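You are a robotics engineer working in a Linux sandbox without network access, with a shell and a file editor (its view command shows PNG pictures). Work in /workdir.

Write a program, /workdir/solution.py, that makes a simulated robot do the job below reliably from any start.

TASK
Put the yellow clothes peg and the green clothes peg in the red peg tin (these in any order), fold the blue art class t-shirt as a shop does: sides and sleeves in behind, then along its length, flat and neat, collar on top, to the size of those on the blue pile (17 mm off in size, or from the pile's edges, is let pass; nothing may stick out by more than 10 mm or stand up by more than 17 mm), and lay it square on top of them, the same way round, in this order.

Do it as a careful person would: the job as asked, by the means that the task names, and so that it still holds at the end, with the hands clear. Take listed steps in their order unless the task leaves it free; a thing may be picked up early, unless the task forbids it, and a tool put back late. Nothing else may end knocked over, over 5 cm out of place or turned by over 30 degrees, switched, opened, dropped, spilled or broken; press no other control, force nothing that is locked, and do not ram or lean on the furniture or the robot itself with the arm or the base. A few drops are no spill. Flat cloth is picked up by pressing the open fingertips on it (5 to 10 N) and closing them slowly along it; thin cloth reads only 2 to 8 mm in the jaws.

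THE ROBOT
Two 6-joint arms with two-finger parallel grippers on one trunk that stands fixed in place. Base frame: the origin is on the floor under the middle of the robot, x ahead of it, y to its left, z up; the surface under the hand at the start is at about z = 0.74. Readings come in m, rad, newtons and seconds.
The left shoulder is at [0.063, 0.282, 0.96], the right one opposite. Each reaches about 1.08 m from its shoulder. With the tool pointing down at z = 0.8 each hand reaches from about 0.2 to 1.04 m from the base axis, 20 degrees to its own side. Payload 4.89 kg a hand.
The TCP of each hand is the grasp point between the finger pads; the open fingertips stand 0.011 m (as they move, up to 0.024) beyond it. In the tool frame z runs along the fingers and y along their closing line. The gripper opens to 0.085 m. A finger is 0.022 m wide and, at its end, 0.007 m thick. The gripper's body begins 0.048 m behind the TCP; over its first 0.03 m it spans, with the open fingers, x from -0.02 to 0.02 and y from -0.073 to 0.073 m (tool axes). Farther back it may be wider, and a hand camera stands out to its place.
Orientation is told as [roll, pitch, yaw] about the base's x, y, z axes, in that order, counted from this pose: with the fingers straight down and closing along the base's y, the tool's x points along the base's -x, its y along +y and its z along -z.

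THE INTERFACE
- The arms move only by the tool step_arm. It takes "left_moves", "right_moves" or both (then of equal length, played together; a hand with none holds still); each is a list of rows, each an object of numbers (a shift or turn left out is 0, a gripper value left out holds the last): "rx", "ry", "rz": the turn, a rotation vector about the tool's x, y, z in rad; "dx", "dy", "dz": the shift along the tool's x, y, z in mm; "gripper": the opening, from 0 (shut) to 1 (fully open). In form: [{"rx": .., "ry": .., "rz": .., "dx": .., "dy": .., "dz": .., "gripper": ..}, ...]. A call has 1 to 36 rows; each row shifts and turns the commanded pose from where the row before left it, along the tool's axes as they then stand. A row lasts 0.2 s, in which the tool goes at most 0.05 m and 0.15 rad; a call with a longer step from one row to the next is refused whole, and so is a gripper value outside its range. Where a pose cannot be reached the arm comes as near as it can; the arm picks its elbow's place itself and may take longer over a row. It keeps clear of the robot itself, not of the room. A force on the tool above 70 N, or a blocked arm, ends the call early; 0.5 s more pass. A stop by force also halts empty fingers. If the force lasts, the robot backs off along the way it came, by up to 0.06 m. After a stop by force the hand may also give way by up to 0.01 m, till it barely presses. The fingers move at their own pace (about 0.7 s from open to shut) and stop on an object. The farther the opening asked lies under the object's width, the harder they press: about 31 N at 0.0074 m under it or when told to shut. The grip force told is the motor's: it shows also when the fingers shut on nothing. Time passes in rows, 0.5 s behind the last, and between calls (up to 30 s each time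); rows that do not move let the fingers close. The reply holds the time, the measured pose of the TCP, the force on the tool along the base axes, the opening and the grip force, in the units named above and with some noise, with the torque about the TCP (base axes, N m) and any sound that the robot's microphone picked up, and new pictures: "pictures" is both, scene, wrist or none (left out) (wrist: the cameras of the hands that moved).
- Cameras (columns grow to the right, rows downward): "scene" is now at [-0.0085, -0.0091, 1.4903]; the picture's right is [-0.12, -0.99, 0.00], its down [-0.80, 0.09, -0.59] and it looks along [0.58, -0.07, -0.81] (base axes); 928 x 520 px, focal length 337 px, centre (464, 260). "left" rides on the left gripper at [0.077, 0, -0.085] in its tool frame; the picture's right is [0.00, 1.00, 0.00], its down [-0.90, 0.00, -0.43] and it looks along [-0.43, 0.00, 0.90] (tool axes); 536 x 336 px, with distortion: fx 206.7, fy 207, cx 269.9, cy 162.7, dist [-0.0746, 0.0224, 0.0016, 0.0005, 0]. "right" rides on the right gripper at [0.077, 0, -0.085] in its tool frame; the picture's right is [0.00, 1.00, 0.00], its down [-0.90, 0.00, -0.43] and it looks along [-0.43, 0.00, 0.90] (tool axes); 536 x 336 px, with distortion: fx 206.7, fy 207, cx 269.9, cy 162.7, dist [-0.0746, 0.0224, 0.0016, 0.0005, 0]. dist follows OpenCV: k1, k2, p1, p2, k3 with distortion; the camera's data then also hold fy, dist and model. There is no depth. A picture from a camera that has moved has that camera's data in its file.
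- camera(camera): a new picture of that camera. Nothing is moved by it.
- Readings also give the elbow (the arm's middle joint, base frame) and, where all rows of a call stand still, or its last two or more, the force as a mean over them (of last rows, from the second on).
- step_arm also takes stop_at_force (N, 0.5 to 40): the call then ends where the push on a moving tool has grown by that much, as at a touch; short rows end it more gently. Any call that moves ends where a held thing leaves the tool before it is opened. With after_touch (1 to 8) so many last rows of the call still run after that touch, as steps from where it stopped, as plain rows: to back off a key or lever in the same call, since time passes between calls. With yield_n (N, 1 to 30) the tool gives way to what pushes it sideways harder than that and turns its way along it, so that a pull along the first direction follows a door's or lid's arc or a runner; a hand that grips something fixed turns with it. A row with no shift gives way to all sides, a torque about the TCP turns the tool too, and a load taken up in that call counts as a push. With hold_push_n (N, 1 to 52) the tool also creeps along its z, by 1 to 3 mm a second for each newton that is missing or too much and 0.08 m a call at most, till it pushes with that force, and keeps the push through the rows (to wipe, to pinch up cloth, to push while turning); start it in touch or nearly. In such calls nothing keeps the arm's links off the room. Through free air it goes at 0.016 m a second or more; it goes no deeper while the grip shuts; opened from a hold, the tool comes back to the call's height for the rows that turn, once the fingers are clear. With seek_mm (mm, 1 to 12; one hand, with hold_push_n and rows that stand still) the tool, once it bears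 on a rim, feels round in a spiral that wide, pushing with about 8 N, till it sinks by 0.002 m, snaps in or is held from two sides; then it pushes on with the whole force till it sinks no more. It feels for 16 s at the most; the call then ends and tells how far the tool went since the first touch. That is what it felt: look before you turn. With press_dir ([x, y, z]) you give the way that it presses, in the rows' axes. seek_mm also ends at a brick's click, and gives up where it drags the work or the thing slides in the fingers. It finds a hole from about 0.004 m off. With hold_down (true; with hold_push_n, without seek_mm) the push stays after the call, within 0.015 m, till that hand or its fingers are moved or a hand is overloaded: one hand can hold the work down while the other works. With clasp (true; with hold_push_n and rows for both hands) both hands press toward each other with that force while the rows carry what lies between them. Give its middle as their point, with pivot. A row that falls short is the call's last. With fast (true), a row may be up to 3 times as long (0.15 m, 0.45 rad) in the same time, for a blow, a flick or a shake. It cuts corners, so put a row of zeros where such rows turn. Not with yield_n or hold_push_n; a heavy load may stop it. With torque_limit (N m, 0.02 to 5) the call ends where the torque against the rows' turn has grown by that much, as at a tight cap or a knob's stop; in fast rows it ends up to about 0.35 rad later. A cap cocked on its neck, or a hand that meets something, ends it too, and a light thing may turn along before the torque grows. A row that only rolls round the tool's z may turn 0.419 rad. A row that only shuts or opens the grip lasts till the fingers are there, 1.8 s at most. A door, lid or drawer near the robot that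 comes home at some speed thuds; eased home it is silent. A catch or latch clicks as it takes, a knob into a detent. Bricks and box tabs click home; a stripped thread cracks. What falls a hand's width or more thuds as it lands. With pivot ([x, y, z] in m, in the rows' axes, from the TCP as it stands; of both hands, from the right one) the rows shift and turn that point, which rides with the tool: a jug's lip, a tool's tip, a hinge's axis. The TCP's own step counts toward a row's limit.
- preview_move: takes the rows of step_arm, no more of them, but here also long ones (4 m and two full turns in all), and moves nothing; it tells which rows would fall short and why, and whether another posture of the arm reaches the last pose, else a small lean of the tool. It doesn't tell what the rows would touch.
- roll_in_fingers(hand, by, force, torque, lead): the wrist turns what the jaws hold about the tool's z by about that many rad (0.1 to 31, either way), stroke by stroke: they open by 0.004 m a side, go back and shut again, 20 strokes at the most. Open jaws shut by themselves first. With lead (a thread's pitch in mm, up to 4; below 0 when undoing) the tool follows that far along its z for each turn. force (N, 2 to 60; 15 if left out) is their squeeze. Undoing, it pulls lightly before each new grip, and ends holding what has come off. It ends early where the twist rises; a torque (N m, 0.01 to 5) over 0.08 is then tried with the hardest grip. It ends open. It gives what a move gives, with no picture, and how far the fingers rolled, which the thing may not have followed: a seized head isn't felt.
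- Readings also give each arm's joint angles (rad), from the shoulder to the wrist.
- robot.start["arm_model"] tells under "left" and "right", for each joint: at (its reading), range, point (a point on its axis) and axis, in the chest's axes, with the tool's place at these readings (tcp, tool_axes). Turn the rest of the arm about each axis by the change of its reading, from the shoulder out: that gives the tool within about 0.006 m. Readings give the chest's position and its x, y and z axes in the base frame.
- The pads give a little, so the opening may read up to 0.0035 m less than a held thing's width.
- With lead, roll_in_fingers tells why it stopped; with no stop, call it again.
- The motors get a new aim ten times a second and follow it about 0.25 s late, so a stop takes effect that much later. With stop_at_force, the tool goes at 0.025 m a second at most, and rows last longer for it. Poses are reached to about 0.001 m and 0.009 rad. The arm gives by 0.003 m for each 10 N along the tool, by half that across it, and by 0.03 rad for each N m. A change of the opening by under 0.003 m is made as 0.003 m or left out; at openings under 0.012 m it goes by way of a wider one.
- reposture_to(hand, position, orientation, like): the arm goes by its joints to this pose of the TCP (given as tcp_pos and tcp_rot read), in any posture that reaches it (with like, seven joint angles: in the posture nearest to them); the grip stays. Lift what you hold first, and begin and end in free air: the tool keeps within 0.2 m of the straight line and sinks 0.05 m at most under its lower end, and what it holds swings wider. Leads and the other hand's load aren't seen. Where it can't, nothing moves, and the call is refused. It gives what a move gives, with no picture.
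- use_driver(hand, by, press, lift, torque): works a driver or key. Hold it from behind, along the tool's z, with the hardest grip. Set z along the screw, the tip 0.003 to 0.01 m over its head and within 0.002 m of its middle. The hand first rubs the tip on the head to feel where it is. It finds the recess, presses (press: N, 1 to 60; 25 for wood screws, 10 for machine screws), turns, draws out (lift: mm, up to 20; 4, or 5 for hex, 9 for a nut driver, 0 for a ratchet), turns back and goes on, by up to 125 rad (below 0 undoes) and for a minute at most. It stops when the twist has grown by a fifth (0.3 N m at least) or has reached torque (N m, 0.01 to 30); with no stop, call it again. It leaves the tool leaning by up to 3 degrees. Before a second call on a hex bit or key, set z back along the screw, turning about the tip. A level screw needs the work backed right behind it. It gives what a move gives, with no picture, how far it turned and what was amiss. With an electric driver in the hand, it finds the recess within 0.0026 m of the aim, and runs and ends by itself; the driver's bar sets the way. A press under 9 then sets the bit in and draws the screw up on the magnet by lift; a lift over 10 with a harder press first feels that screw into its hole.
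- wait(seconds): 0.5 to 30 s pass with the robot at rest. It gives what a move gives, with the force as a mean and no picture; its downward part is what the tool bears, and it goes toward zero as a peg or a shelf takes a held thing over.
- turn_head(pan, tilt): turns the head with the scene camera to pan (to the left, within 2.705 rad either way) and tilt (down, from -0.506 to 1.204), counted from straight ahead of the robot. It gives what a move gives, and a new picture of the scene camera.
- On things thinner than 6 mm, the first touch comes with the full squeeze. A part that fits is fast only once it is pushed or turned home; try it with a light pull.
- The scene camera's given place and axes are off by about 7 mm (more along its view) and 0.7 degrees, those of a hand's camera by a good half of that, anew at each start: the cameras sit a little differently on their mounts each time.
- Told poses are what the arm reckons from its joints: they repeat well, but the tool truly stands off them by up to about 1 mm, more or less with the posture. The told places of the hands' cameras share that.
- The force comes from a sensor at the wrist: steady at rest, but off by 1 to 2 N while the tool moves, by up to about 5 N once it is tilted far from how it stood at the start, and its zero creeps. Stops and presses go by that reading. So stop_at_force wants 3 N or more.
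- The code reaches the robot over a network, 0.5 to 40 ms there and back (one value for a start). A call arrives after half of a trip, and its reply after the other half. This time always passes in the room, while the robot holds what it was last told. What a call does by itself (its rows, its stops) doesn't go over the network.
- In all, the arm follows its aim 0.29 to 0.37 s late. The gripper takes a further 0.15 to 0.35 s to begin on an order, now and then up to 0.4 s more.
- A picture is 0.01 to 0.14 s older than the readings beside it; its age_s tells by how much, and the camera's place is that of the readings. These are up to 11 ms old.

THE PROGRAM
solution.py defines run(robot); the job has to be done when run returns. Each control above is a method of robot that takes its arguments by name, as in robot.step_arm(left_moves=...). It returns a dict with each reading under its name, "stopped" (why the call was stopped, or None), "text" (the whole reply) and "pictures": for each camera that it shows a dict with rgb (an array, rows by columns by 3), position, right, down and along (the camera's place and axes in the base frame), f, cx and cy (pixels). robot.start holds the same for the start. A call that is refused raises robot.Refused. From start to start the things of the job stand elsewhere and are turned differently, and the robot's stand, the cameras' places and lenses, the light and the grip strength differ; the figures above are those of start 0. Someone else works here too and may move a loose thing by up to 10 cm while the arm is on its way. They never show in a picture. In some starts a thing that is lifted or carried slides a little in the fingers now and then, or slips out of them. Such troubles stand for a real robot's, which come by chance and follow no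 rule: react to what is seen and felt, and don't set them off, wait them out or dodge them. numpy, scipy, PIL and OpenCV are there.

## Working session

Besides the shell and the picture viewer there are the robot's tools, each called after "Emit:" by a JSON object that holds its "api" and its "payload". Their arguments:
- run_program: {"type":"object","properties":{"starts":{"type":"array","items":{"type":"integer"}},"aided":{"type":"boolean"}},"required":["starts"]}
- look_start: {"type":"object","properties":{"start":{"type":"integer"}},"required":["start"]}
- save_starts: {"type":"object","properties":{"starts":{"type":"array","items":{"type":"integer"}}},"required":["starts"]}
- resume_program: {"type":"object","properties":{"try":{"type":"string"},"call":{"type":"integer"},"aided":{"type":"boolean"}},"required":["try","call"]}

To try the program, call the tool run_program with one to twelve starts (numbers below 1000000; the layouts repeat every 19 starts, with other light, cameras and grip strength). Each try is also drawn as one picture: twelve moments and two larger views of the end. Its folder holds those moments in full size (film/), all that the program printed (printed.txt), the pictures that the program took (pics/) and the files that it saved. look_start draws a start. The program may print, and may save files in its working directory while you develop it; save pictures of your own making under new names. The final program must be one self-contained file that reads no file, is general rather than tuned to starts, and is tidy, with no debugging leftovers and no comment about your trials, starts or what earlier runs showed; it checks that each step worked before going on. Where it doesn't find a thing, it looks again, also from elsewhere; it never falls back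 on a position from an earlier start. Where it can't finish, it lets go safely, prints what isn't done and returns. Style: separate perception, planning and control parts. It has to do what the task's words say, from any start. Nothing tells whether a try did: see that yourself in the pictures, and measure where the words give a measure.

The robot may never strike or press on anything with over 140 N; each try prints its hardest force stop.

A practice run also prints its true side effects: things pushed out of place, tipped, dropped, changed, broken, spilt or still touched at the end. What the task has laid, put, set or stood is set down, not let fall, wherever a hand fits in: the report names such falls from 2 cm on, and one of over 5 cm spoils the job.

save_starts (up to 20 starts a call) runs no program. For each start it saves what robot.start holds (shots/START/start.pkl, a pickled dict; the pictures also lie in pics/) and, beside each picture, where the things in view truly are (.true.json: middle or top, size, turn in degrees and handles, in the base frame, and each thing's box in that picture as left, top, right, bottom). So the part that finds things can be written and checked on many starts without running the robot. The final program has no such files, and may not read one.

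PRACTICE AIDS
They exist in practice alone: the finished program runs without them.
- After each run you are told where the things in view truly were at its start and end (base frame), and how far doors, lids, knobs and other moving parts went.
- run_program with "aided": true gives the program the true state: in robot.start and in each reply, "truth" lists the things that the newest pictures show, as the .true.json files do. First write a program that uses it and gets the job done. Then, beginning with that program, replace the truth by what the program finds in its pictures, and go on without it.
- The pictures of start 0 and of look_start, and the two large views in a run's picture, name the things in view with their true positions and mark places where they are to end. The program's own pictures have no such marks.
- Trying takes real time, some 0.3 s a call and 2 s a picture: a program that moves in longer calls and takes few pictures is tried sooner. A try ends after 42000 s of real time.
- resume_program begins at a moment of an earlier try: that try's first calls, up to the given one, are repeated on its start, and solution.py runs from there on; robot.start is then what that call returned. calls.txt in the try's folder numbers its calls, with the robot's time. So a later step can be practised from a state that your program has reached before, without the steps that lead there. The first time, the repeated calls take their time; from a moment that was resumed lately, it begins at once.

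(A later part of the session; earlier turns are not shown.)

View /workdir/view/a.png

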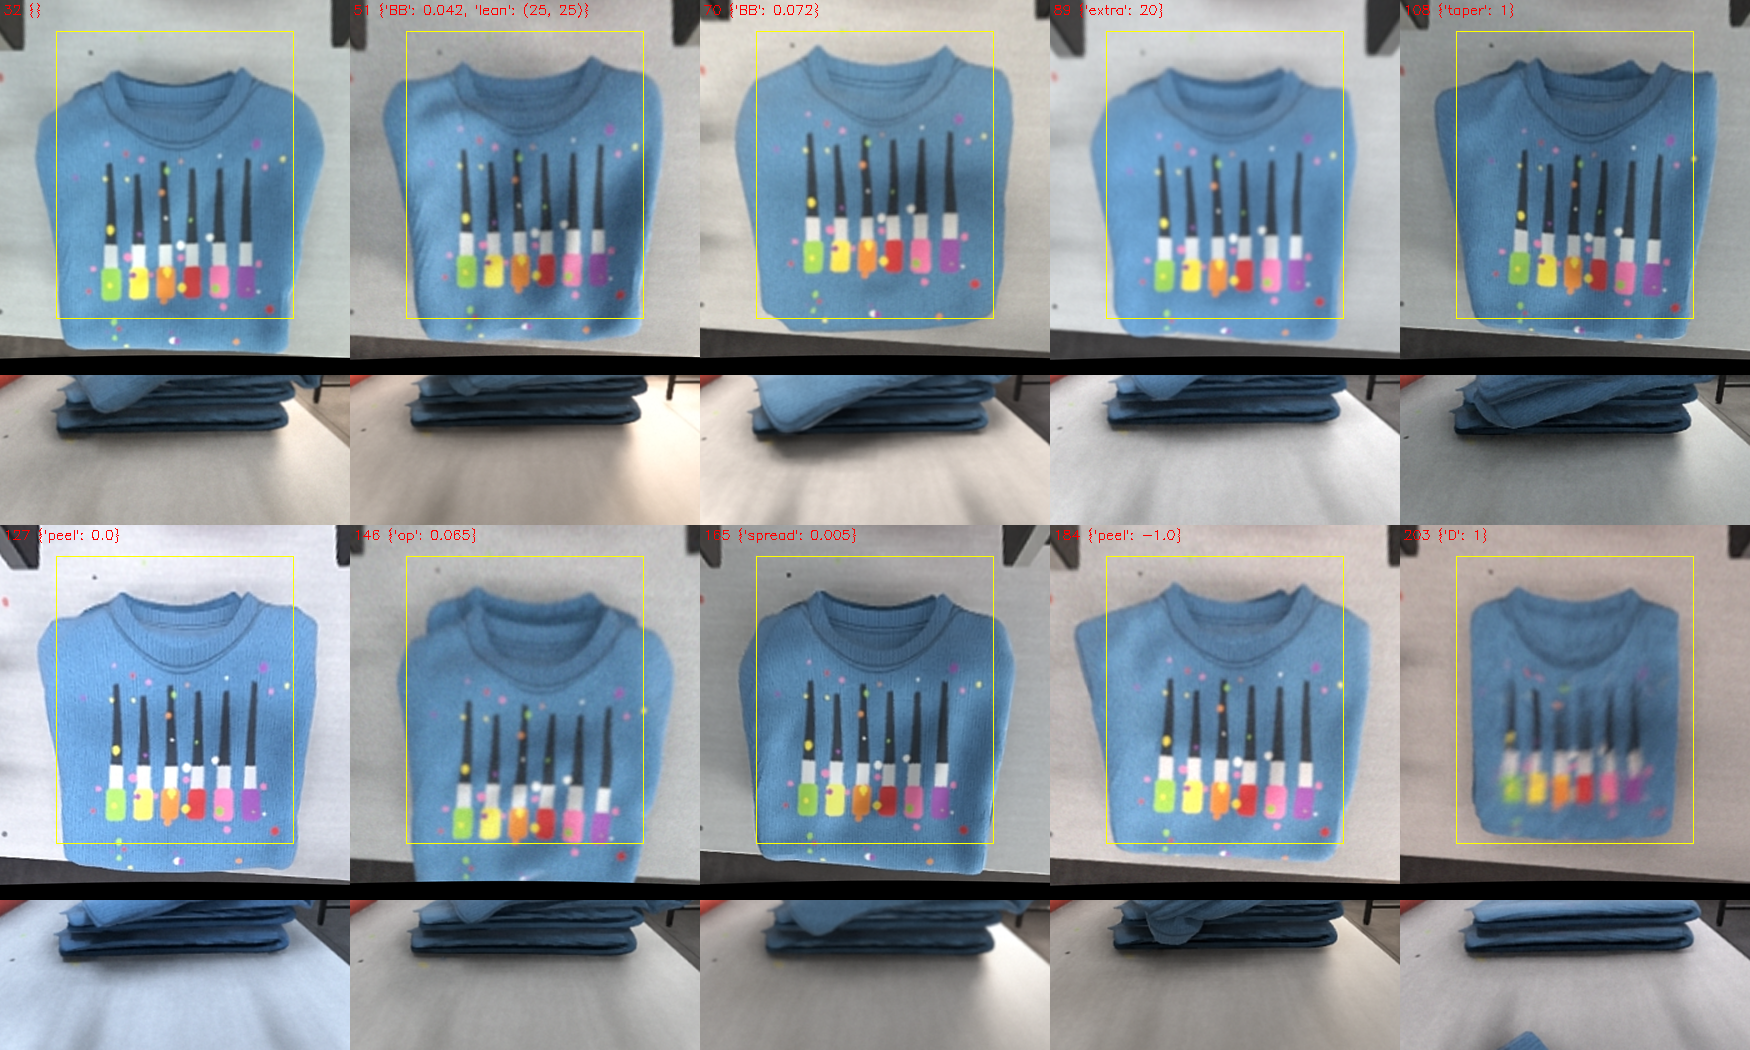

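```bash
cd /workdir && ls && ls dev runs && wc -l dev/*.py && cat dev/base.py dev/kin.py
```

```text
__pycache__
dev
pics
runs
shots
solution.py
start0
view
dev:
base.py
e1.py
e2.py
e3.py
e4.py
e5.py
e6.py
harness.py
keys.py
kin.py
layouts.py
mont.py
plan.py
rep.py
viz.py

runs:
002_start0
003_start5
004_start5
005_start13
005_start6
006_start0
008_start108
008_start127
008_start146
008_start165
008_start184
008_start203
008_start32
008_start51
008_start70
008_start89
  102 dev/base.py
   16 dev/e1.py
   35 dev/e2.py
   29 dev/e3.py
   44 dev/e4.py
   16 dev/e5.py
   54 dev/e6.py
   35 dev/harness.py
    1 dev/keys.py
   54 dev/kin.py
   18 dev/layouts.py
   19 dev/mont.py
   41 dev/plan.py
   25 dev/rep.py
   30 dev/viz.py
  519 total
import time
import numpy as np
import cv2
from scipy.spatial.transform import Rotation as Rot

R_DOWN = np.diag([-1.0, 1.0, -1.0])
SIDES = ("left", "right")
TABLE = 0.74

def axes(roll=0.0, pitch=0.0, yaw=0.0):
    return Rot.from_euler("xyz", [roll, pitch, yaw]).as_matrix() @ R_DOWN

def V(*a):
    return np.array(a, float)

class Arms:
    def __init__(self, robot):
        self.robot = robot
        self.r = robot.start
        self.t0 = time.time()
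    def pose(self, s):
        return np.array(self.r[s + "_tcp_pos"], float), axes(*self.r[s + "_tcp_rot"])
    def log(self, tag):
        r = self.r
        print(f"[{tag}] t={r['clock']:.1f} real={time.time()-self.t0:.0f} stop={r['stopped']}")
        for s in SIDES:
            print("    ", s, r[s + "_tcp_pos"], r[s + "_tcp_rot"], "F", r[s + "_contact_force"], "w", r[s + "_grip_width"], r[s + "_grasp_force"])
    def cloth(self):
        for t in self.r.get("truth", []) or []:
            if "own_corners" in t:
                return t
    def rows(self, s, path):
        p, R = self.pose(s)
        out = []
        for q, Q, g in path:
            d = R.T @ (np.asarray(q) - p) * 1000
            w = Rot.from_matrix(R.T @ Q).as_rotvec()
            row = dict(dx=float(d[0]), dy=float(d[1]), dz=float(d[2]), rx=float(w[0]), ry=float(w[1]), rz=float(w[2]))
            if g is not None:
                row["gripper"] = float(np.clip(g / 0.085, 0, 1))
            out.append(row)
            p, R = np.asarray(q), Q
        return out
    def play(self, paths, **kw):
        rows = {s: self.rows(s, p) for s, p in paths.items()}
        n = len(next(iter(rows.values())))
        pics = kw.pop("pictures", None)
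        for i in range(0, n, 36):
            k = dict(kw)
            if pics and i + 36 >= n:
                k["pictures"] = pics
            self.r = self.robot.step_arm(**{s + "_moves": r[i:i + 36] for s, r in rows.items()}, **k)
            if self.r["stopped"]:
                break
        return self.r
    def through(self, ways, step=0.04, turn=0.13, **kw):
        """ways: side -> list of (p, R or None, grip or None); synchronised piecewise lines"""
        cur = {s: self.pose(s) for s in ways}
        paths = {s: [] for s in ways}
        for k in range(len(next(iter(ways.values())))):
            n = 1
            tg = {}
            for s in ways:
                q, Q, g = ways[s][k]
                p, R = cur[s]
                q = p if q is None else np.asarray(q, float)
                Q = R if Q is None else Q
                w = Rot.from_matrix(R.T @ Q).as_rotvec()
                tg[s] = (q, Q, g, w)
                n = max(n, int(np.ceil(np.linalg.norm(q - p) / step)), int(np.ceil(np.linalg.norm(w) / turn)))
            for s in ways:
                q, Q, g, w = tg[s]
                p, R = cur[s]
                for i in range(1, n + 1):
                    paths[s].append((p + (q - p) * i / n, R @ Rot.from_rotvec(w * i / n).as_matrix(), g))
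                cur[s] = (q, Q)
        return self.play(paths, **kw)
    def go(self, left=None, right=None, **kw):
        ways = {s: [t] for s, t in (("left", left), ("right", right)) if t is not None}
        return self.through(ways, **kw)
    def raw(self, **kw):
        self.r = self.robot.step_arm(**kw)
        return self.r
    def cam(self, c):
        r = self.robot.camera(camera=c)
        return r

def frame(heading):
    return V(np.cos(heading), np.sin(heading), 0), V(-np.sin(heading), np.cos(heading), 0)
Z = V(0, 0, 1)
def rotm(axis, ang):
    return Rot.from_rotvec(np.asarray(axis) * ang).as_matrix()
def tcp_of(tip, R, reach=0.024):
    return np.asarray(tip) - reach * R[:, 2]
def short(c):
    if c is None: return None
    return {k: c[k] for k in c if k != "name"}

import builtins
def print(*a):
    with open("log.txt", "a") as f:
        builtins.print(*a, file=f)

# ---- arm model
def arm_links(side, p, R):
    """capsules (a, b, r), reach margin, wrist roll"""
    sg = 1.0 if side == "left" else -1.0
    B = V(0.06, 0.42 * sg, 0.96)
    n = R[:, 2]
    W = p - 0.242 * n
    rho = np.hypot(*(W - B)[:2])
    th = np.arctan2(W[1] - B[1], W[0] - B[0]) + sg * np.arcsin(min(1.0, 0.134 / rho))
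    er, el = frame(th)
    a = np.cross(n, el); sn = np.linalg.norm(a); a /= sn
    K = W - 0.1 * a
    r, z = (K - B) @ er, K[2] - B[2]
    d = np.hypot(r, z)
    margin = 0.817 - d
    dd = min(d, 0.8169)
    up = np.arctan2(z, r) + np.arccos(np.clip((0.425**2 + dd**2 - 0.392**2) / (2 * 0.425 * dd), -1, 1))
    E = B + 0.425 * (np.cos(up) * er + np.sin(up) * Z)
    inn = -sg * el
    K0 = K - 0.134 * inn
    roll = np.arctan2(-R[:, 1] @ a, -R[:, 0] @ a)
    x, y = R[:, 0], R[:, 1]
    caps = [(B + 0.04 * inn, B + 0.158 * inn, 0.06), (B + 0.138 * inn, E + 0.138 * inn, 0.05), (E + 0.027 * inn, E + 0.147 * inn, 0.055),
            (E + 0.007 * inn, K0 + 0.007 * inn, 0.038), (K0 - 0.013 * inn, K, 0.04), (K - 0.01 * a, W + 0.01 * a, 0.04),
            (W - 0.02 * n, p - 0.09 * n, 0.042), (p - 0.065 * n - 0.045 * y, p - 0.065 * n + 0.045 * y, 0.022), (p - 0.05 * n, p + 0.012 * n, 0.014),
            (p - 0.09 * n + 0.03 * x, p - 0.09 * n + 0.08 * x, 0.02)]
    return caps, margin, roll, sn

def seg_dist(A, Bc):
    p1 = np.array([c[0] for c in A])[:, None]; d1 = np.array([c[1] - c[0] for c in A])[:, None]
    p2 = np.array([c[0] for c in Bc])[None]; d2 = np.array([c[1] - c[0] for c in Bc])[None]
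    r = p1 - p2
    a = (d1 * d1).sum(-1); e = (d2 * d2).sum(-1); f = (d2 * r).sum(-1); c = (d1 * r).sum(-1); b = (d1 * d2).sum(-1)
    s = np.clip((b * f - c * e) / np.maximum(a * e - b * b, 1e-12), 0, 1)
    t = np.clip((b * s + f) / e, 0, 1)
    s = np.clip((b * t - c) / a, 0, 1)
    D = np.linalg.norm(r + s[..., None] * d1 - t[..., None] * d2, axis=-1)
    return D - np.array([c[2] for c in A])[:, None] - np.array([c[2] for c in Bc])[None]

def check(pose):
    L = arm_links("left", *pose["left"][:2]); Rr = arm_links("right", *pose["right"][:2])
    D = seg_dist(L[0], Rr[0])
    ij = np.unravel_index(D.argmin(), D.shape)
    low = [min(min(c[0][2], c[1][2]) - c[2] for k, c in enumerate(X[0]) if k not in (7, 8)) - TABLE for X in (L, Rr)]
    return dict(gap=round(D.min(), 3), pair=tuple(int(i) for i in ij), reach=(round(L[1], 3), round(Rr[1], 3)), roll=(round(np.degrees(L[2])), round(np.degrees(Rr[2]))), sing=(round(L[3], 2), round(Rr[3], 2)), low=np.round(low, 3).tolist())

rad = np.radians
def hand(tip, line, lean, roll, flip=False, g=None):
    """line: heading of the ridge; lean>0: fingers point along +line; roll>0: fingers point to the right of line; tip = lowest corner's height"""
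    u, v = frame(line)
    R = rotm(u, -roll) @ rotm(v, -lean) @ axes(0, 0, line + (np.pi if flip else 0))
    up = rotm(u, -roll) @ Z
    return tcp_of(tip + 0.011 * abs(np.sin(lean)) * up, R), R, g
```

```bash
cd /workdir && cat dev/plan.py dev/harness.py dev/e6.py dev/keys.py dev/rep.py
```

```text
B1 = 0.095; AS = dict(right=0.020, left=0.395); AM = 0.21; WID = 0.186
LEAN1 = dict(left=rad(25), right=0.0)
LEAN2 = dict(left=-rad(25), right=rad(10)); BB = 0.058
def pose1(mid, h, d, z, roll=0.0, g=None):
    u, v = frame(h)
    return {s: hand(mid + (AS[s] - AM) * u + d * v + z * Z, h, LEAN1[s], rad(roll), False, g) for s in SIDES}
def pose2(mid, h, s, z, roll=0.0, g=None):
    u, v = frame(h)
    return {k: hand(mid + s * u + z * Z + (BB if k == "left" else -BB) * v, h + np.pi / 2, LEAN2[k], rad(roll), k == "left", g) for k in SIDES}
def lift1(hem, h0, centre, h1):
    u, v = frame(h0); u1, v1 = frame(h1)
    m0 = hem + AM * u + B1 * v; m1 = centre - WID / 2 * v1 + 0.19 * v1
    return [pose1(m0 + (m1 - m0) * w, h0 + (h1 - h0) * w, -0.05 * np.sin(np.pi * t), 0.355 * t) for t, w in ((0.12, 0.0), (0.3, 0.2), (0.5, 0.5), (0.7, 0.8), (0.85, 0.95), (1.0, 1.0))]
LAY1 = [[(0.15, 0.322, 0), (0.05, 0.245, 0), (-0.02, 0.182, 0)],
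        [(0.03, 0.170, 9), (0.075, 0.125, 25), (0.10, 0.075, 45)],
        [(0.12, 0.052, 52), (0.15, 0.027, 54), (0.172, 0.009, 54)]]
LIFT2 = [[(0.02, 0.04, 5), (0.08, 0.12, 25)], [(0.13, 0.20, 40), (0.13, 0.28, 45)]]
def lay1(centre, h1, k):
    f2 = centre - WID / 2 * frame(h1)[1]
    return [pose1(f2, h1, *x) for x in LAY1[k]]
def margin(ps):
    m = 9
    for p in ps:
        c = check(p)
        m = min(m, c["gap"] - 0.05, min(c["reach"]), (170 - max(abs(x) for x in c["roll"])) * 0.002)
    return m
def choose(hem, h0, edge_x, pile, hp):
    best = (-9,)
    up, vp = frame(hp)
    for h1 in rad(np.arange(10, 71, 10)):
        u, v = frame(h1)
        cx0 = edge_x + 0.03 + 0.21 * u[0] + 0.11 * u[1]
        cy0 = pile[1] + 0.115 + 0.045 + 0.21 * u[1] + 0.12 * u[0]
        for cx in cx0 + np.array([0, 0.04, 0.08]):
            for cy in cy0 + np.array([0, 0.04, 0.08]):
                c = V(cx, cy, TABLE)
                ps = lift1(hem, h0, c, h1)[1::2] + [lay1(c, h1, k)[-1] for k in range(3)] + [pose2(c, h1, 0, 0)] + [pose2(c, h1, *x[-1]) for x in LIFT2]
                m = min(margin(ps), 0.05) - 0.03 * np.linalg.norm(c - hem - 0.21 * frame(h0)[0]) - 0.005 * abs(h1 - rad(40))
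                if m > best[0]: best = (m, c, h1, margin(ps))
    return best

class Exp:
    def __init__(self, robot, variants):
        self.A = A = Arms(robot); self.robot = robot
        f = robot.start["pictures"]["scene"]["f"]
        self.P = variants.get(KEYS.get(round(f, 1)), {})
        print("variant", KEYS.get(round(f, 1)), self.P)
        c = A.cloth()
        oc = np.array(c["own_corners"]); self.hem = (oc[0] + oc[1]) / 2; self.hem[2] = TABLE
        self.h0 = np.arctan2(*(np.array(c["neck"]) - self.hem)[[1, 0]])
        for t in robot.start["truth"]:
            if t["name"].startswith("folded") and t["centre"][2] > 0.76: self.pile = V(*t["centre"][:2], 0.782); self.hp = rad(t["yaw"] + 90)
            if t["name"] == "peg tin": self.edge = t["top"][0] - 0.39
        print("pile", self.pile.tolist(), self.hp)
    def thr(self, ps, tag, **kw):
        A = self.A
        A.through({s: [p[s] for p in ps] for s in SIDES}, **kw)
        A.log(tag)
        print("   err", {s: np.round((A.pose(s)[0] - ps[-1][s][0]) * 1000, 1).tolist() for s in SIDES}, short(A.cloth()))
        if A.r["stopped"] or "short" in A.r["text"]: print("TROUBLE", tag, [l for l in A.r["text"].split("\n") if "row" in l])
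        self.save(tag)
    def save(self, tag):
        import json
        for c, p in (self.A.r.get("pictures") or {}).items():
            cv2.imwrite(f"z_{tag}_{c}.png", np.ascontiguousarray(p["rgb"][:, :, ::-1]))
            json.dump({k: (v.tolist() if hasattr(v, "tolist") else v) for k, v in p.items() if k != "rgb"}, open(f"z_{tag}_{c}.json", "w"))
    def pinch(self, op, tag, force=7, n=3):
        A = self.A
        A.raw(left_moves=[{}] * 2, right_moves=[{}] * 2, hold_push_n=force); A.log("push")
        g = [dict(gripper=op / 0.085 * (1 - i / n)) for i in range(1, n + 1)]
        A.raw(left_moves=g, right_moves=g, hold_push_n=force, pictures="wrist"); A.log(tag); self.save(tag)
    def rel(self, tag, o, h):
        c = self.A.cloth(); u, v = frame(h)
        f = lambda q: " ".join("(%d,%d,%d)" % (1000 * (p - o) @ u, 1000 * (p - o) @ v, 1000 * (p - o)[2]) for p in np.array(q))
        print("REL", tag, "corners", f(c["corners"]), "own", f(c["own_corners"]), "neck", f([c["neck"]]), "mid", f([c["centre"]]), "top %d" % (1000 * (c["top_z"] - o[2])))
VAR = {32:{}, 51:dict(BB=0.042,lean=(25,25)), 70:dict(BB=0.072), 89:dict(extra=20), 108:dict(taper=1), 127:dict(peel=0.0), 146:dict(op=0.065), 165:dict(spread=0.005), 184:dict(peel=-1.0), 203:dict(D=1)}
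def run(robot):
    global BB
    X = Exp(robot, VAR); A=X.A; P=X.P; thr=X.thr
    hem,h0,pile,hp = X.hem,X.h0,X.pile,X.hp; u,v=frame(h0)
    centre,h1 = V(0.7316,0.157,TABLE), rad(40); u1,v1=frame(h1)
    mid0 = hem+AM*u+B1*v; OP=0.034
    def tp(ps, dv=0, dz=0, vv=v):
        if not P.get("taper"): return ps
        return [dict(right=p["right"], left=(p["left"][0]+dv*vv+dz*Z,)+p["left"][1:]) for p in ps]
    thr(tp([pose1(mid0,h0,0,0.10,g=OP), pose1(mid0,h0,0,0.015)],-0.01), "over")
    thr(tp([pose1(mid0,h0,0,0.002)],-0.01), "near", step=0.007)
    X.pinch(OP,"pinch1")
    thr(lift1(hem,h0,centre,h1), "lift", step=0.04)
    thr(tp(lay1(centre,h1,0),0,-0.018), "lay0", step=0.025)
    thr(tp(lay1(centre,h1,1),-0.01,-0.01,v1)+tp(lay1(centre,h1,2),-0.018,0,v1), "lay2", step=0.022)
    f2=centre-WID/2*v1
    thr(tp([pose1(f2,h1,0.176,0.014,54,0.016)]*2+[pose1(f2,h1,0.205,0.018,54), pose1(f2,h1,0.23,0.09,30), pose1(f2,h1,0.20,0.22,0)],-0.018,0,v1), "away", step=0.035, pictures="both")
    X.rel("strip",centre,h1)
    c=A.cloth(); q=np.array(c["corners"]); a=(q-centre)@u1; b=(q-centre)@v1
    a0=np.sort(a)[:2].mean(); OP=P.get("op",0.040); BB=P.get("BB",0.058)
    ll,lr=P.get("lean",(25,10)); LEAN2.update(left=-rad(ll),right=rad(lr))
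    mid=centre+(a0+(0.38 if P.get("D") else 0.207))*u1+b.mean()*v1
    r0=15 if P.get("D") else 0
    thr([pose2(mid,h1,0,0.15,g=OP), pose2(mid,h1,0,0.03)], "over2")
    thr([pose2(mid,h1,0,0.004)], "near2", step=0.009)
    X.pinch(OP,"pinch2")
    up,vp=frame(hp)
    def carry(m0,m1,r0,r1,n=8):
        thr([pose2(m0+(m1-m0)*i/n,h1+(hp-h1)*i/n,0,0,r0+(r1-r0)*i/n) for i in range(1,n+1)], "carried", step=0.04, pictures="both")
        X.rel("hang",m1,hp)
    if P.get("D"):
        thr([pose2(mid,h1,*x) for x in ((-0.02,0.04,0),(-0.15,0.18,20),(-0.28,0.32,40),(-0.30,0.44,50))], "lift2", step=0.035, pictures="both")
        carry(mid-0.30*u1+0.44*Z, pile+0.10*up+0.40*Z,50,50)
        thr([pose2(pile,hp,*x) for x in ((0.08,0.355,50),(-0.02,0.27,40),(-0.125,0.175,20))], "put1", step=0.025, pictures="both")
        thr([pose2(pile,hp,*x) for x in ((-0.07,0.16,10),(-0.01,0.11,0),(0.035,0.05,0),(0.055,0.014,0))], "put2", step=0.022, pictures="both")
        thr([pose2(pile,hp,0.055,0.012,0,0.02),pose2(pile,hp,0.057,0.012,0,0.045),pose2(pile,hp,0.06,0.012,0,0.06),pose2(pile,hp,0.06,0.012,0,0.06),pose2(pile,hp,0.06,0.15,0)], "away2", step=0.03)
    else:
        BB += P.get("spread",0)
        e=P.get("extra",0); pe=P.get("peel",1.0)
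        ps=[]
        for k,(s,z,r) in enumerate(LIFT2[0]+LIFT2[1]):
            w=min(1,k/2); LEAN2.update(left=-rad(ll+e*w),right=rad(lr+e*w))
            ps.append(pose2(mid,h1,s*pe,z,min(r,40)*max(pe,0)))
        thr(ps, "lift2", step=0.028, pictures="both")
        carry(mid+0.13*pe*u1+0.28*Z, pile+0.095*up+0.235*Z, 40*max(pe,0), 40)
        thr([pose2(pile,hp,*x) for x in ((0.085,0.21,40),(0.05,0.18,36),(0.0,0.13,28))], "put1", step=0.022, pictures="both")
        ps=[pose2(pile,hp,-0.055,0.07,20)]
        LEAN2.update(left=-rad(ll),right=rad(lr))
        d=(OP-0.04)/2
        thr(ps+[pose2(pile,hp,-0.095+d,0.010,12)], "put2", step=0.022, pictures="both")
        thr([pose2(pile,hp,-0.105+d,0.012,12,0.028)]*2+[pose2(pile,hp,-0.14,0.018,12), pose2(pile,hp,-0.14,0.12,5)], "away2", step=0.02)
    A.through(dict(left=[(pile+V(-0.0,0.33,0.2),axes(),0.085),(pile+V(0,0.17,0.075),axes(-rad(50),0,0)@rotm(Z,np.pi/2),0.085)], right=[(pile+V(-0.03,-0.02,0.2),axes(0,0,hp+0.7),0.085),(pile+V(0.0,0,0.2),axes(0,0,hp),0.085)]), pictures="both"); A.log("end"); X.save("end")
    X.rel("final",pile,hp)
KEYS = {314.9: 108, 313.3: 184, 361.7: 165, 407.6: 89, 431.8: 70, 348.9: 203, 356.7: 51, 360.3: 222, 407.5: 146, 370.4: 127, 337.2: 32, 340.3: 241}
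import sys,glob,re; sys.path.insert(0,'dev')
from viz import *
run=sys.argv[1]; mode=sys.argv[2] if len(sys.argv)>2 else 'top'
dirs=sorted(glob.glob(f'runs/{run}_start*'),key=lambda d:int(d.split('start')[1]))
ims=[]
for d in dirs:
    L=open(d+'/log.txt').read().split('\n')
    if mode=='text':
        for l in L:
            if l.startswith(('variant','TROUBLE')) or (l.startswith('REL') and l.split()[1] in sys.argv[3:]): print(l[:230])
        print('  ',[l for l in L if l.startswith('[')][-1]); continue
    pl=[l for l in L if l.startswith('pile')][0]; m=re.findall(r'-?\d+\.\d+(?:e-?\d+)?',pl); o=(float(m[0]),float(m[1])); hp=float(m[3])
    try:
        im=top(load(d+'/z_end_right.png'),o,hp,-0.16,0.14,-0.14,0.14,0.798,0.0008,0)[:375,:350].copy()
    except Exception as e: print(d,e); continue
    f=lambda a,b:(int((0.14-b)/0.0008),int((0.14-a)/0.0008))
    cv2.rectangle(im,f(0.1145,0.0945),f(-0.1145,-0.0945),(0,255,255),1)
    cv2.putText(im,L[0][8:60],(3,14),0,0.45,(0,0,255),1)
    s=cv2.imread(d+'/z_end_left.png')[30:150,130:410][::-1,::-1]
    ims.append(np.vstack([im,cv2.resize(s,(350,150),interpolation=cv2.INTER_CUBIC)]))
if ims:
    n=5 if len(ims)<=10 else 6
    n=min(n,len(ims))
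    while len(ims)%n: ims.append(np.zeros_like(ims[0]))
    cv2.imwrite('view/a.png',np.vstack([np.hstack(ims[i:i+n]) for i in range(0,len(ims),n)]))
```

```bash
cd /workdir && cat dev/viz.py dev/mont.py dev/layouts.py && python3 dev/rep.py 008 text strip final && python3 dev/rep.py 008 && ls runs/008_start51 runs/008_start51/* | head -80
```

```text
import json, cv2, numpy as np
def load(path):
    d=json.load(open(path.replace('.png','.json')))
    d={k:(np.array(v) if isinstance(v,list) else v) for k,v in d.items()}
    d['rgb']=cv2.imread(path)[:,:,::-1]
    return d
def project(c,P):
    q=P-c['position']
    z=q@c['along']; x=q@c['right']/z; y=q@c['down']/z
    if 'dist' in c:
        k1,k2,p1,p2,k3=c['dist']; r2=x*x+y*y; k=1+k1*r2+k2*r2*r2+k3*r2**3
        x,y=x*k+2*p1*x*y+p2*(r2+2*x*x), y*k+p1*(r2+2*y*y)+2*p2*x*y
    u=c['f']*x+c['cx']; v=c.get('fy',c['f'])*y+c['cy']
    u=np.where(z>0.01,u,-9); return u,v
def top(c,origin,yaw,a0,a1,b0,b1,z,res=0.001,grid=0.05):
    """image up = +a, image left = +b"""
    a=np.arange(a1,a0,-res); b=np.arange(b1,b0,-res)
    B,A=np.meshgrid(b,a)
    u=np.array([np.cos(yaw),np.sin(yaw)]); v=np.array([-u[1],u[0]])
    P=np.dstack([origin[0]+A*u[0]+B*v[0],origin[1]+A*u[1]+B*v[1],np.full_like(A,z)])
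    U,Vv=project(c,P)
    im=cv2.remap(np.ascontiguousarray(c['rgb'][:,:,::-1]),U.astype(np.float32),Vv.astype(np.float32),cv2.INTER_CUBIC)
    if grid:
        ov=im.copy()
        for g in np.arange(np.ceil(a0/grid),a1/grid)*grid:
            y=int(round((a1-g)/res)); cv2.line(ov,(0,y),(im.shape[1],y),(0,255,255),1); cv2.putText(im,'%d'%round(g*1000),(2,y-2),0,0.4,(0,0,255),1); cv2.putText(ov,'%d'%round(g*1000),(2,y-2),0,0.4,(0,0,255),1)
        for g in np.arange(np.ceil(b0/grid),b1/grid)*grid:
            x=int(round((b1-g)/res)); cv2.line(ov,(x,0),(x,im.shape[0]),(0,255,255),1); cv2.putText(im,'%d'%round(g*1000),(x+2,12),0,0.4,(0,0,255),1); cv2.putText(ov,'%d'%round(g*1000),(x+2,12),0,0.4,(0,0,255),1)
        im=cv2.addWeighted(im,0.75,ov,0.25,0)
    return im
import sys, cv2, numpy as np
# usage: mont.py out cols scale file[:x0,y0,x1,y1] ...
out, cols, W = sys.argv[1], int(sys.argv[2]), int(sys.argv[3])
ims=[]
for a in sys.argv[4:]:
    f,_,c=a.partition(':')
    im=cv2.imread(f)
    if im is None: print('missing',f); continue
    if c:
        x0,y0,x1,y1=map(int,c.split(',')); im=im[y0:y1,x0:x1]
    im=cv2.resize(im,(W,int(im.shape[0]*W/im.shape[1])),interpolation=cv2.INTER_CUBIC if W>im.shape[1] else cv2.INTER_AREA)
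    cv2.putText(im,f.split('/')[-1][:-4],(4,16),0,0.55,(0,0,255),2)
    ims.append(im)
rows=[]
for i in range(0,len(ims),cols):
    r=ims[i:i+cols]; H=max(x.shape[0] for x in r)
    r=[np.pad(x,((0,H-x.shape[0]),(0,0),(0,0))) for x in r]
    r=np.hstack(r); rows.append(np.pad(r,((0,0),(0,cols*W-r.shape[1]),(0,0))))
cv2.imwrite(out,np.vstack(rows))
import json
def layouts():
    out=[]
    for s in range(19):
        things={}
        for c in ['scene','left','right']:
            for th in json.load(open(f'shots/{s}/pics/000_{c}.true.json'))['things']:
                things[(th['name'],tuple(th.get('centre',th.get('top'))))]=th
        d={}
        for th in things.values():
            if 'own_corners' in th:
                oc=np.array(th['own_corners']); d['hem']=(oc[0]+oc[1])/2; d['hem'][2]=0.74; d['h0']=np.arctan2(*(np.array(th['neck'])-d['hem'])[[1,0]])
            elif th['name'].startswith('folded') and th['centre'][2]>0.76:
                d['pile']=V(*th['centre'][:2],0.782); d['hp']=np.radians(th['yaw']+90)
            elif th['name']=='peg tin': d['tin']=V(*th['top'])
            elif 'peg' in th['name'] and 'clothes' in th['name']: d[th['name'].split()[0]]=(V(*th['centre']),np.radians(th['yaw']))
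        out.append(d)
    return out
variant 32 {}
REL strip corners (-206,92,16) (-207,-95,4) (215,-89,8) (204,88,1) own (-211,30,2) (-208,-26,1) (135,65,1) (131,-25,4) neck (219,-1,2) mid (21,0,7) top 23
REL final corners (-125,88,10) (-131,-80,22) (68,-110,2) (59,114,-3) own (54,32,5) (56,-43,9) (25,8,4) (42,1,10) neck (85,0,1) mid (-29,0,12) top 32
   [end] t=62.0 real=1194 stop=None
variant 51 {'BB': 0.042, 'lean': (25, 25)}
REL strip corners (-204,89,15) (-203,-99,5) (218,-88,8) (206,89,1) own (-208,27,2) (-205,-29,1) (135,65,1) (136,-25,5) neck (221,0,2) mid (24,0,7) top 24
REL final corners (-121,76,24) (-114,-89,19) (86,-103,8) (75,101,19) own (71,66,6) (59,-35,4) (22,17,5) (40,-12,16) neck (90,-3,1) mid (-20,-1,13) top 38
   [end] t=63.1 real=1197 stop=None
variant 70 {'BB': 0.072}
REL strip corners (-204,91,12) (-203,-96,6) (217,-86,10) (204,97,4) own (-206,27,2) (-203,-26,1) (134,59,1) (135,-31,5) neck (222,2,2) mid (24,2,7) top 26
REL final corners (-114,83,7) (-111,-87,11) (87,-102,6) (77,112,-7) own (60,47,3) (48,-32,8) (20,10,5) (58,16,1) neck (96,-2,1) mid (-19,3,14) top 39
   [end] t=62.7 real=1253 stop=None
variant 89 {'extra': 20}
REL strip corners (-205,90,15) (-204,-96,2) (218,-88,10) (205,87,1) own (-210,27,2) (-205,-27,1) (136,61,1) (136,-35,4) neck (221,-2,2) mid (23,-1,7) top 22
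REL final corners (-121,80,16) (-131,-82,14) (76,-101,7) (67,104,1) own (64,66,5) (39,-26,4) (15,33,13) (39,-8,14) neck (82,-2,1) mid (-26,1,14) top 34
   [end] t=63.1 real=1232 stop=None
variant 108 {'taper': 1}
REL strip corners (-205,92,15) (-204,-106,2) (235,-64,6) (212,73,1) own (-211,30,2) (-209,-47,2) (126,63,1) (127,-77,7) neck (218,-13,2) mid (19,-5,7) top 22
REL final corners (-117,77,13) (-128,-85,11) (71,-109,17) (70,112,9) own (79,91,-1) (68,-67,6) (24,20,6) (52,0,4) neck (81,-18,1) mid (-21,0,12) top 35
   [end] t=63.8 real=1326 stop=None
variant 127 {'peel': 0.0}
REL strip corners (-204,89,16) (-204,-96,2) (220,-86,11) (205,92,1) own (-208,28,2) (-203,-27,1) (136,60,1) (133,-26,5) neck (222,1,2) mid (24,0,7) top 25
TROUBLE lift2 ['right hand out of reach, approached as far as the arm can: row 9 (row 9: joint 3 at its end (1 is at the shoulder); short by 0.019 m and 0.0 rad)']
REL final corners (-120,90,22) (-126,-88,14) (71,-112,8) (58,119,1) own (59,42,18) (59,-50,5) (27,12,8) (41,-1,10) neck (82,-3,1) mid (-27,0,12) top 33
   [end] t=56.4 real=1057 stop=None
variant 146 {'op': 0.065}
REL strip corners (-205,90,14) (-205,-99,6) (218,-90,11) (204,86,1) own (-210,26,2) (-205,-28,1) (138,60,1) (132,-32,5) neck (221,-4,2) mid (23,-2,7) top 23
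REL final corners (-142,88,11) (-154,-78,10) (47,-118,-4) (53,95,1) own (30,24,5) (29,-31,7) (7,-1,5) (17,-29,14) neck (66,-14,1) mid (-49,-5,11) top 32
   [end] t=58.4 real=1316 stop=None
variant 165 {'spread': 0.005}
REL strip corners (-205,91,16) (-206,-95,4) (217,-87,11) (205,90,1) own (-209,31,2) (-205,-26,1) (134,60,1) (134,-28,5) neck (220,0,2) mid (22,0,7) top 23
REL final corners (-126,90,10) (-135,-88,24) (64,-114,3) (74,94,4) own (64,51,7) (49,-52,5) (10,9,5) (28,-7,8) neck (81,-6,1) mid (-33,-2,12) top 32
   [end] t=63.1 real=1182 stop=None
variant 184 {'peel': -1.0}
REL strip corners (-205,91,16) (-204,-96,5) (219,-86,11) (204,92,1) own (-209,29,2) (-204,-26,1) (136,60,1) (136,-28,4) neck (222,1,2) mid (23,0,7) top 22
REL final corners (-107,89,15) (-124,-81,5) (71,-118,0) (67,117,13) own (50,95,-8) (62,-43,4) (26,10,4) (58,11,5) neck (89,-10,1) mid (-18,2,13) top 41
   [end] t=57.7 real=1109 stop=None
variant 203 {'D': 1}
REL strip corners (-204,89,13) (-199,-105,2) (220,-81,17) (207,86,1) own (-208,26,2) (-204,-47,2) (135,57,1) (131,-33,5) neck (220,-7,2) mid (23,-2,7) top 24
TROUBLE over2 ['right hand out of reach, approached as far as the arm can: row 8 (row 8: joint 3 at its end (1 is at the shoulder); short by 0.019 m and 0.07 rad)']
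TROUBLE near2 ['right hand out of reach, approached as far as the arm can: row 2 (row 2: joint 3 at its end (1 is at the shoulder); short by 0.01 m and 0.017 rad)']
TROUBLE lift2 ['right hand out of reach, approached as far as the arm can: row 1 (row 1: joint 3 at its end (1 is at the shoulder); short by 0.023 m and 0.07 rad)']
REL final corners (-78,330,-29) (41,175,-40) (366,441,-25) (257,570,-41) own (-43,276,-40) (2,219,-40) (216,504,-41) (266,428,-37) neck (322,501,-40) mid (160,389,-35) top -18
   [end] t=53.4 real=714 stop=None
runs/008_start51/calls.txt
runs/008_start51/film.png
runs/008_start51/log.txt
runs/008_start51/printed.txt
runs/008_start51/solution.py
runs/008_start51/z_away_left.json
runs/008_start51/z_away_left.png
runs/008_start51/z_away_right.json
runs/008_start51/z_away_right.png
runs/008_start51/z_away_scene.json
runs/008_start51/z_away_scene.png
runs/008_start51/z_carried_left.json
runs/008_start51/z_carried_left.png
runs/008_start51/z_carried_right.json
runs/008_start51/z_carried_right.png
runs/008_start51/z_carried_scene.json
runs/008_start51/z_carried_scene.png
runs/008_start51/z_end_left.json
runs/008_start51/z_end_left.png
runs/008_start51/z_end_right.json
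runs/008_start51/z_end_right.png
runs/008_start51/z_end_scene.json
runs/008_start51/z_end_scene.png
runs/008_start51/z_lift2_left.json
runs/008_start51/z_lift2_left.png
runs/008_start51/z_lift2_right.json
runs/008_start51/z_lift2_right.png
runs/008_start51/z_lift2_scene.json
runs/008_start51/z_lift2_scene.png
runs/008_start51/z_pinch1_left.json
runs/008_start51/z_pinch1_left.png
runs/008_start51/z_pinch1_right.json
runs/008_start51/z_pinch1_right.png
runs/008_start51/z_pinch2_left.json
runs/008_start51/z_pinch2_left.png
runs/008_start51/z_pinch2_right.json
runs/008_start51/z_pinch2_right.png
runs/008_start51/z_put1_left.json
runs/008_start51/z_put1_left.png
runs/008_start51/z_put1_right.json
runs/008_start51/z_put1_right.png
runs/008_start51/z_put1_scene.json
runs/008_start51/z_put1_scene.png
runs/008_start51/z_put2_left.json
runs/008_start51/z_put2_left.png
runs/008_start51/z_put2_right.json
runs/008_start51/z_put2_right.png
runs/008_start51/z_put2_scene.json
runs/008_start51/z_put2_scene.png

runs/008_start51:
calls.txt
film
film.png
log.txt
pics
printed.txt
solution.py
z_away_left.json
z_away_left.png
z_away_right.json
z_away_right.png
z_away_scene.json
z_away_scene.png
z_carried_left.json
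z_carried_left.png
z_carried_right.json
z_carried_right.png
z_carried_scene.json
z_carried_scene.png
z_end_left.json
z_end_left.png
z_end_right.json
z_end_right.png
z_end_scene.json
z_end_scene.png
z_lift2_left.json
z_lift2_left.png
z_lift2_right.json
z_lift2_right.png
```

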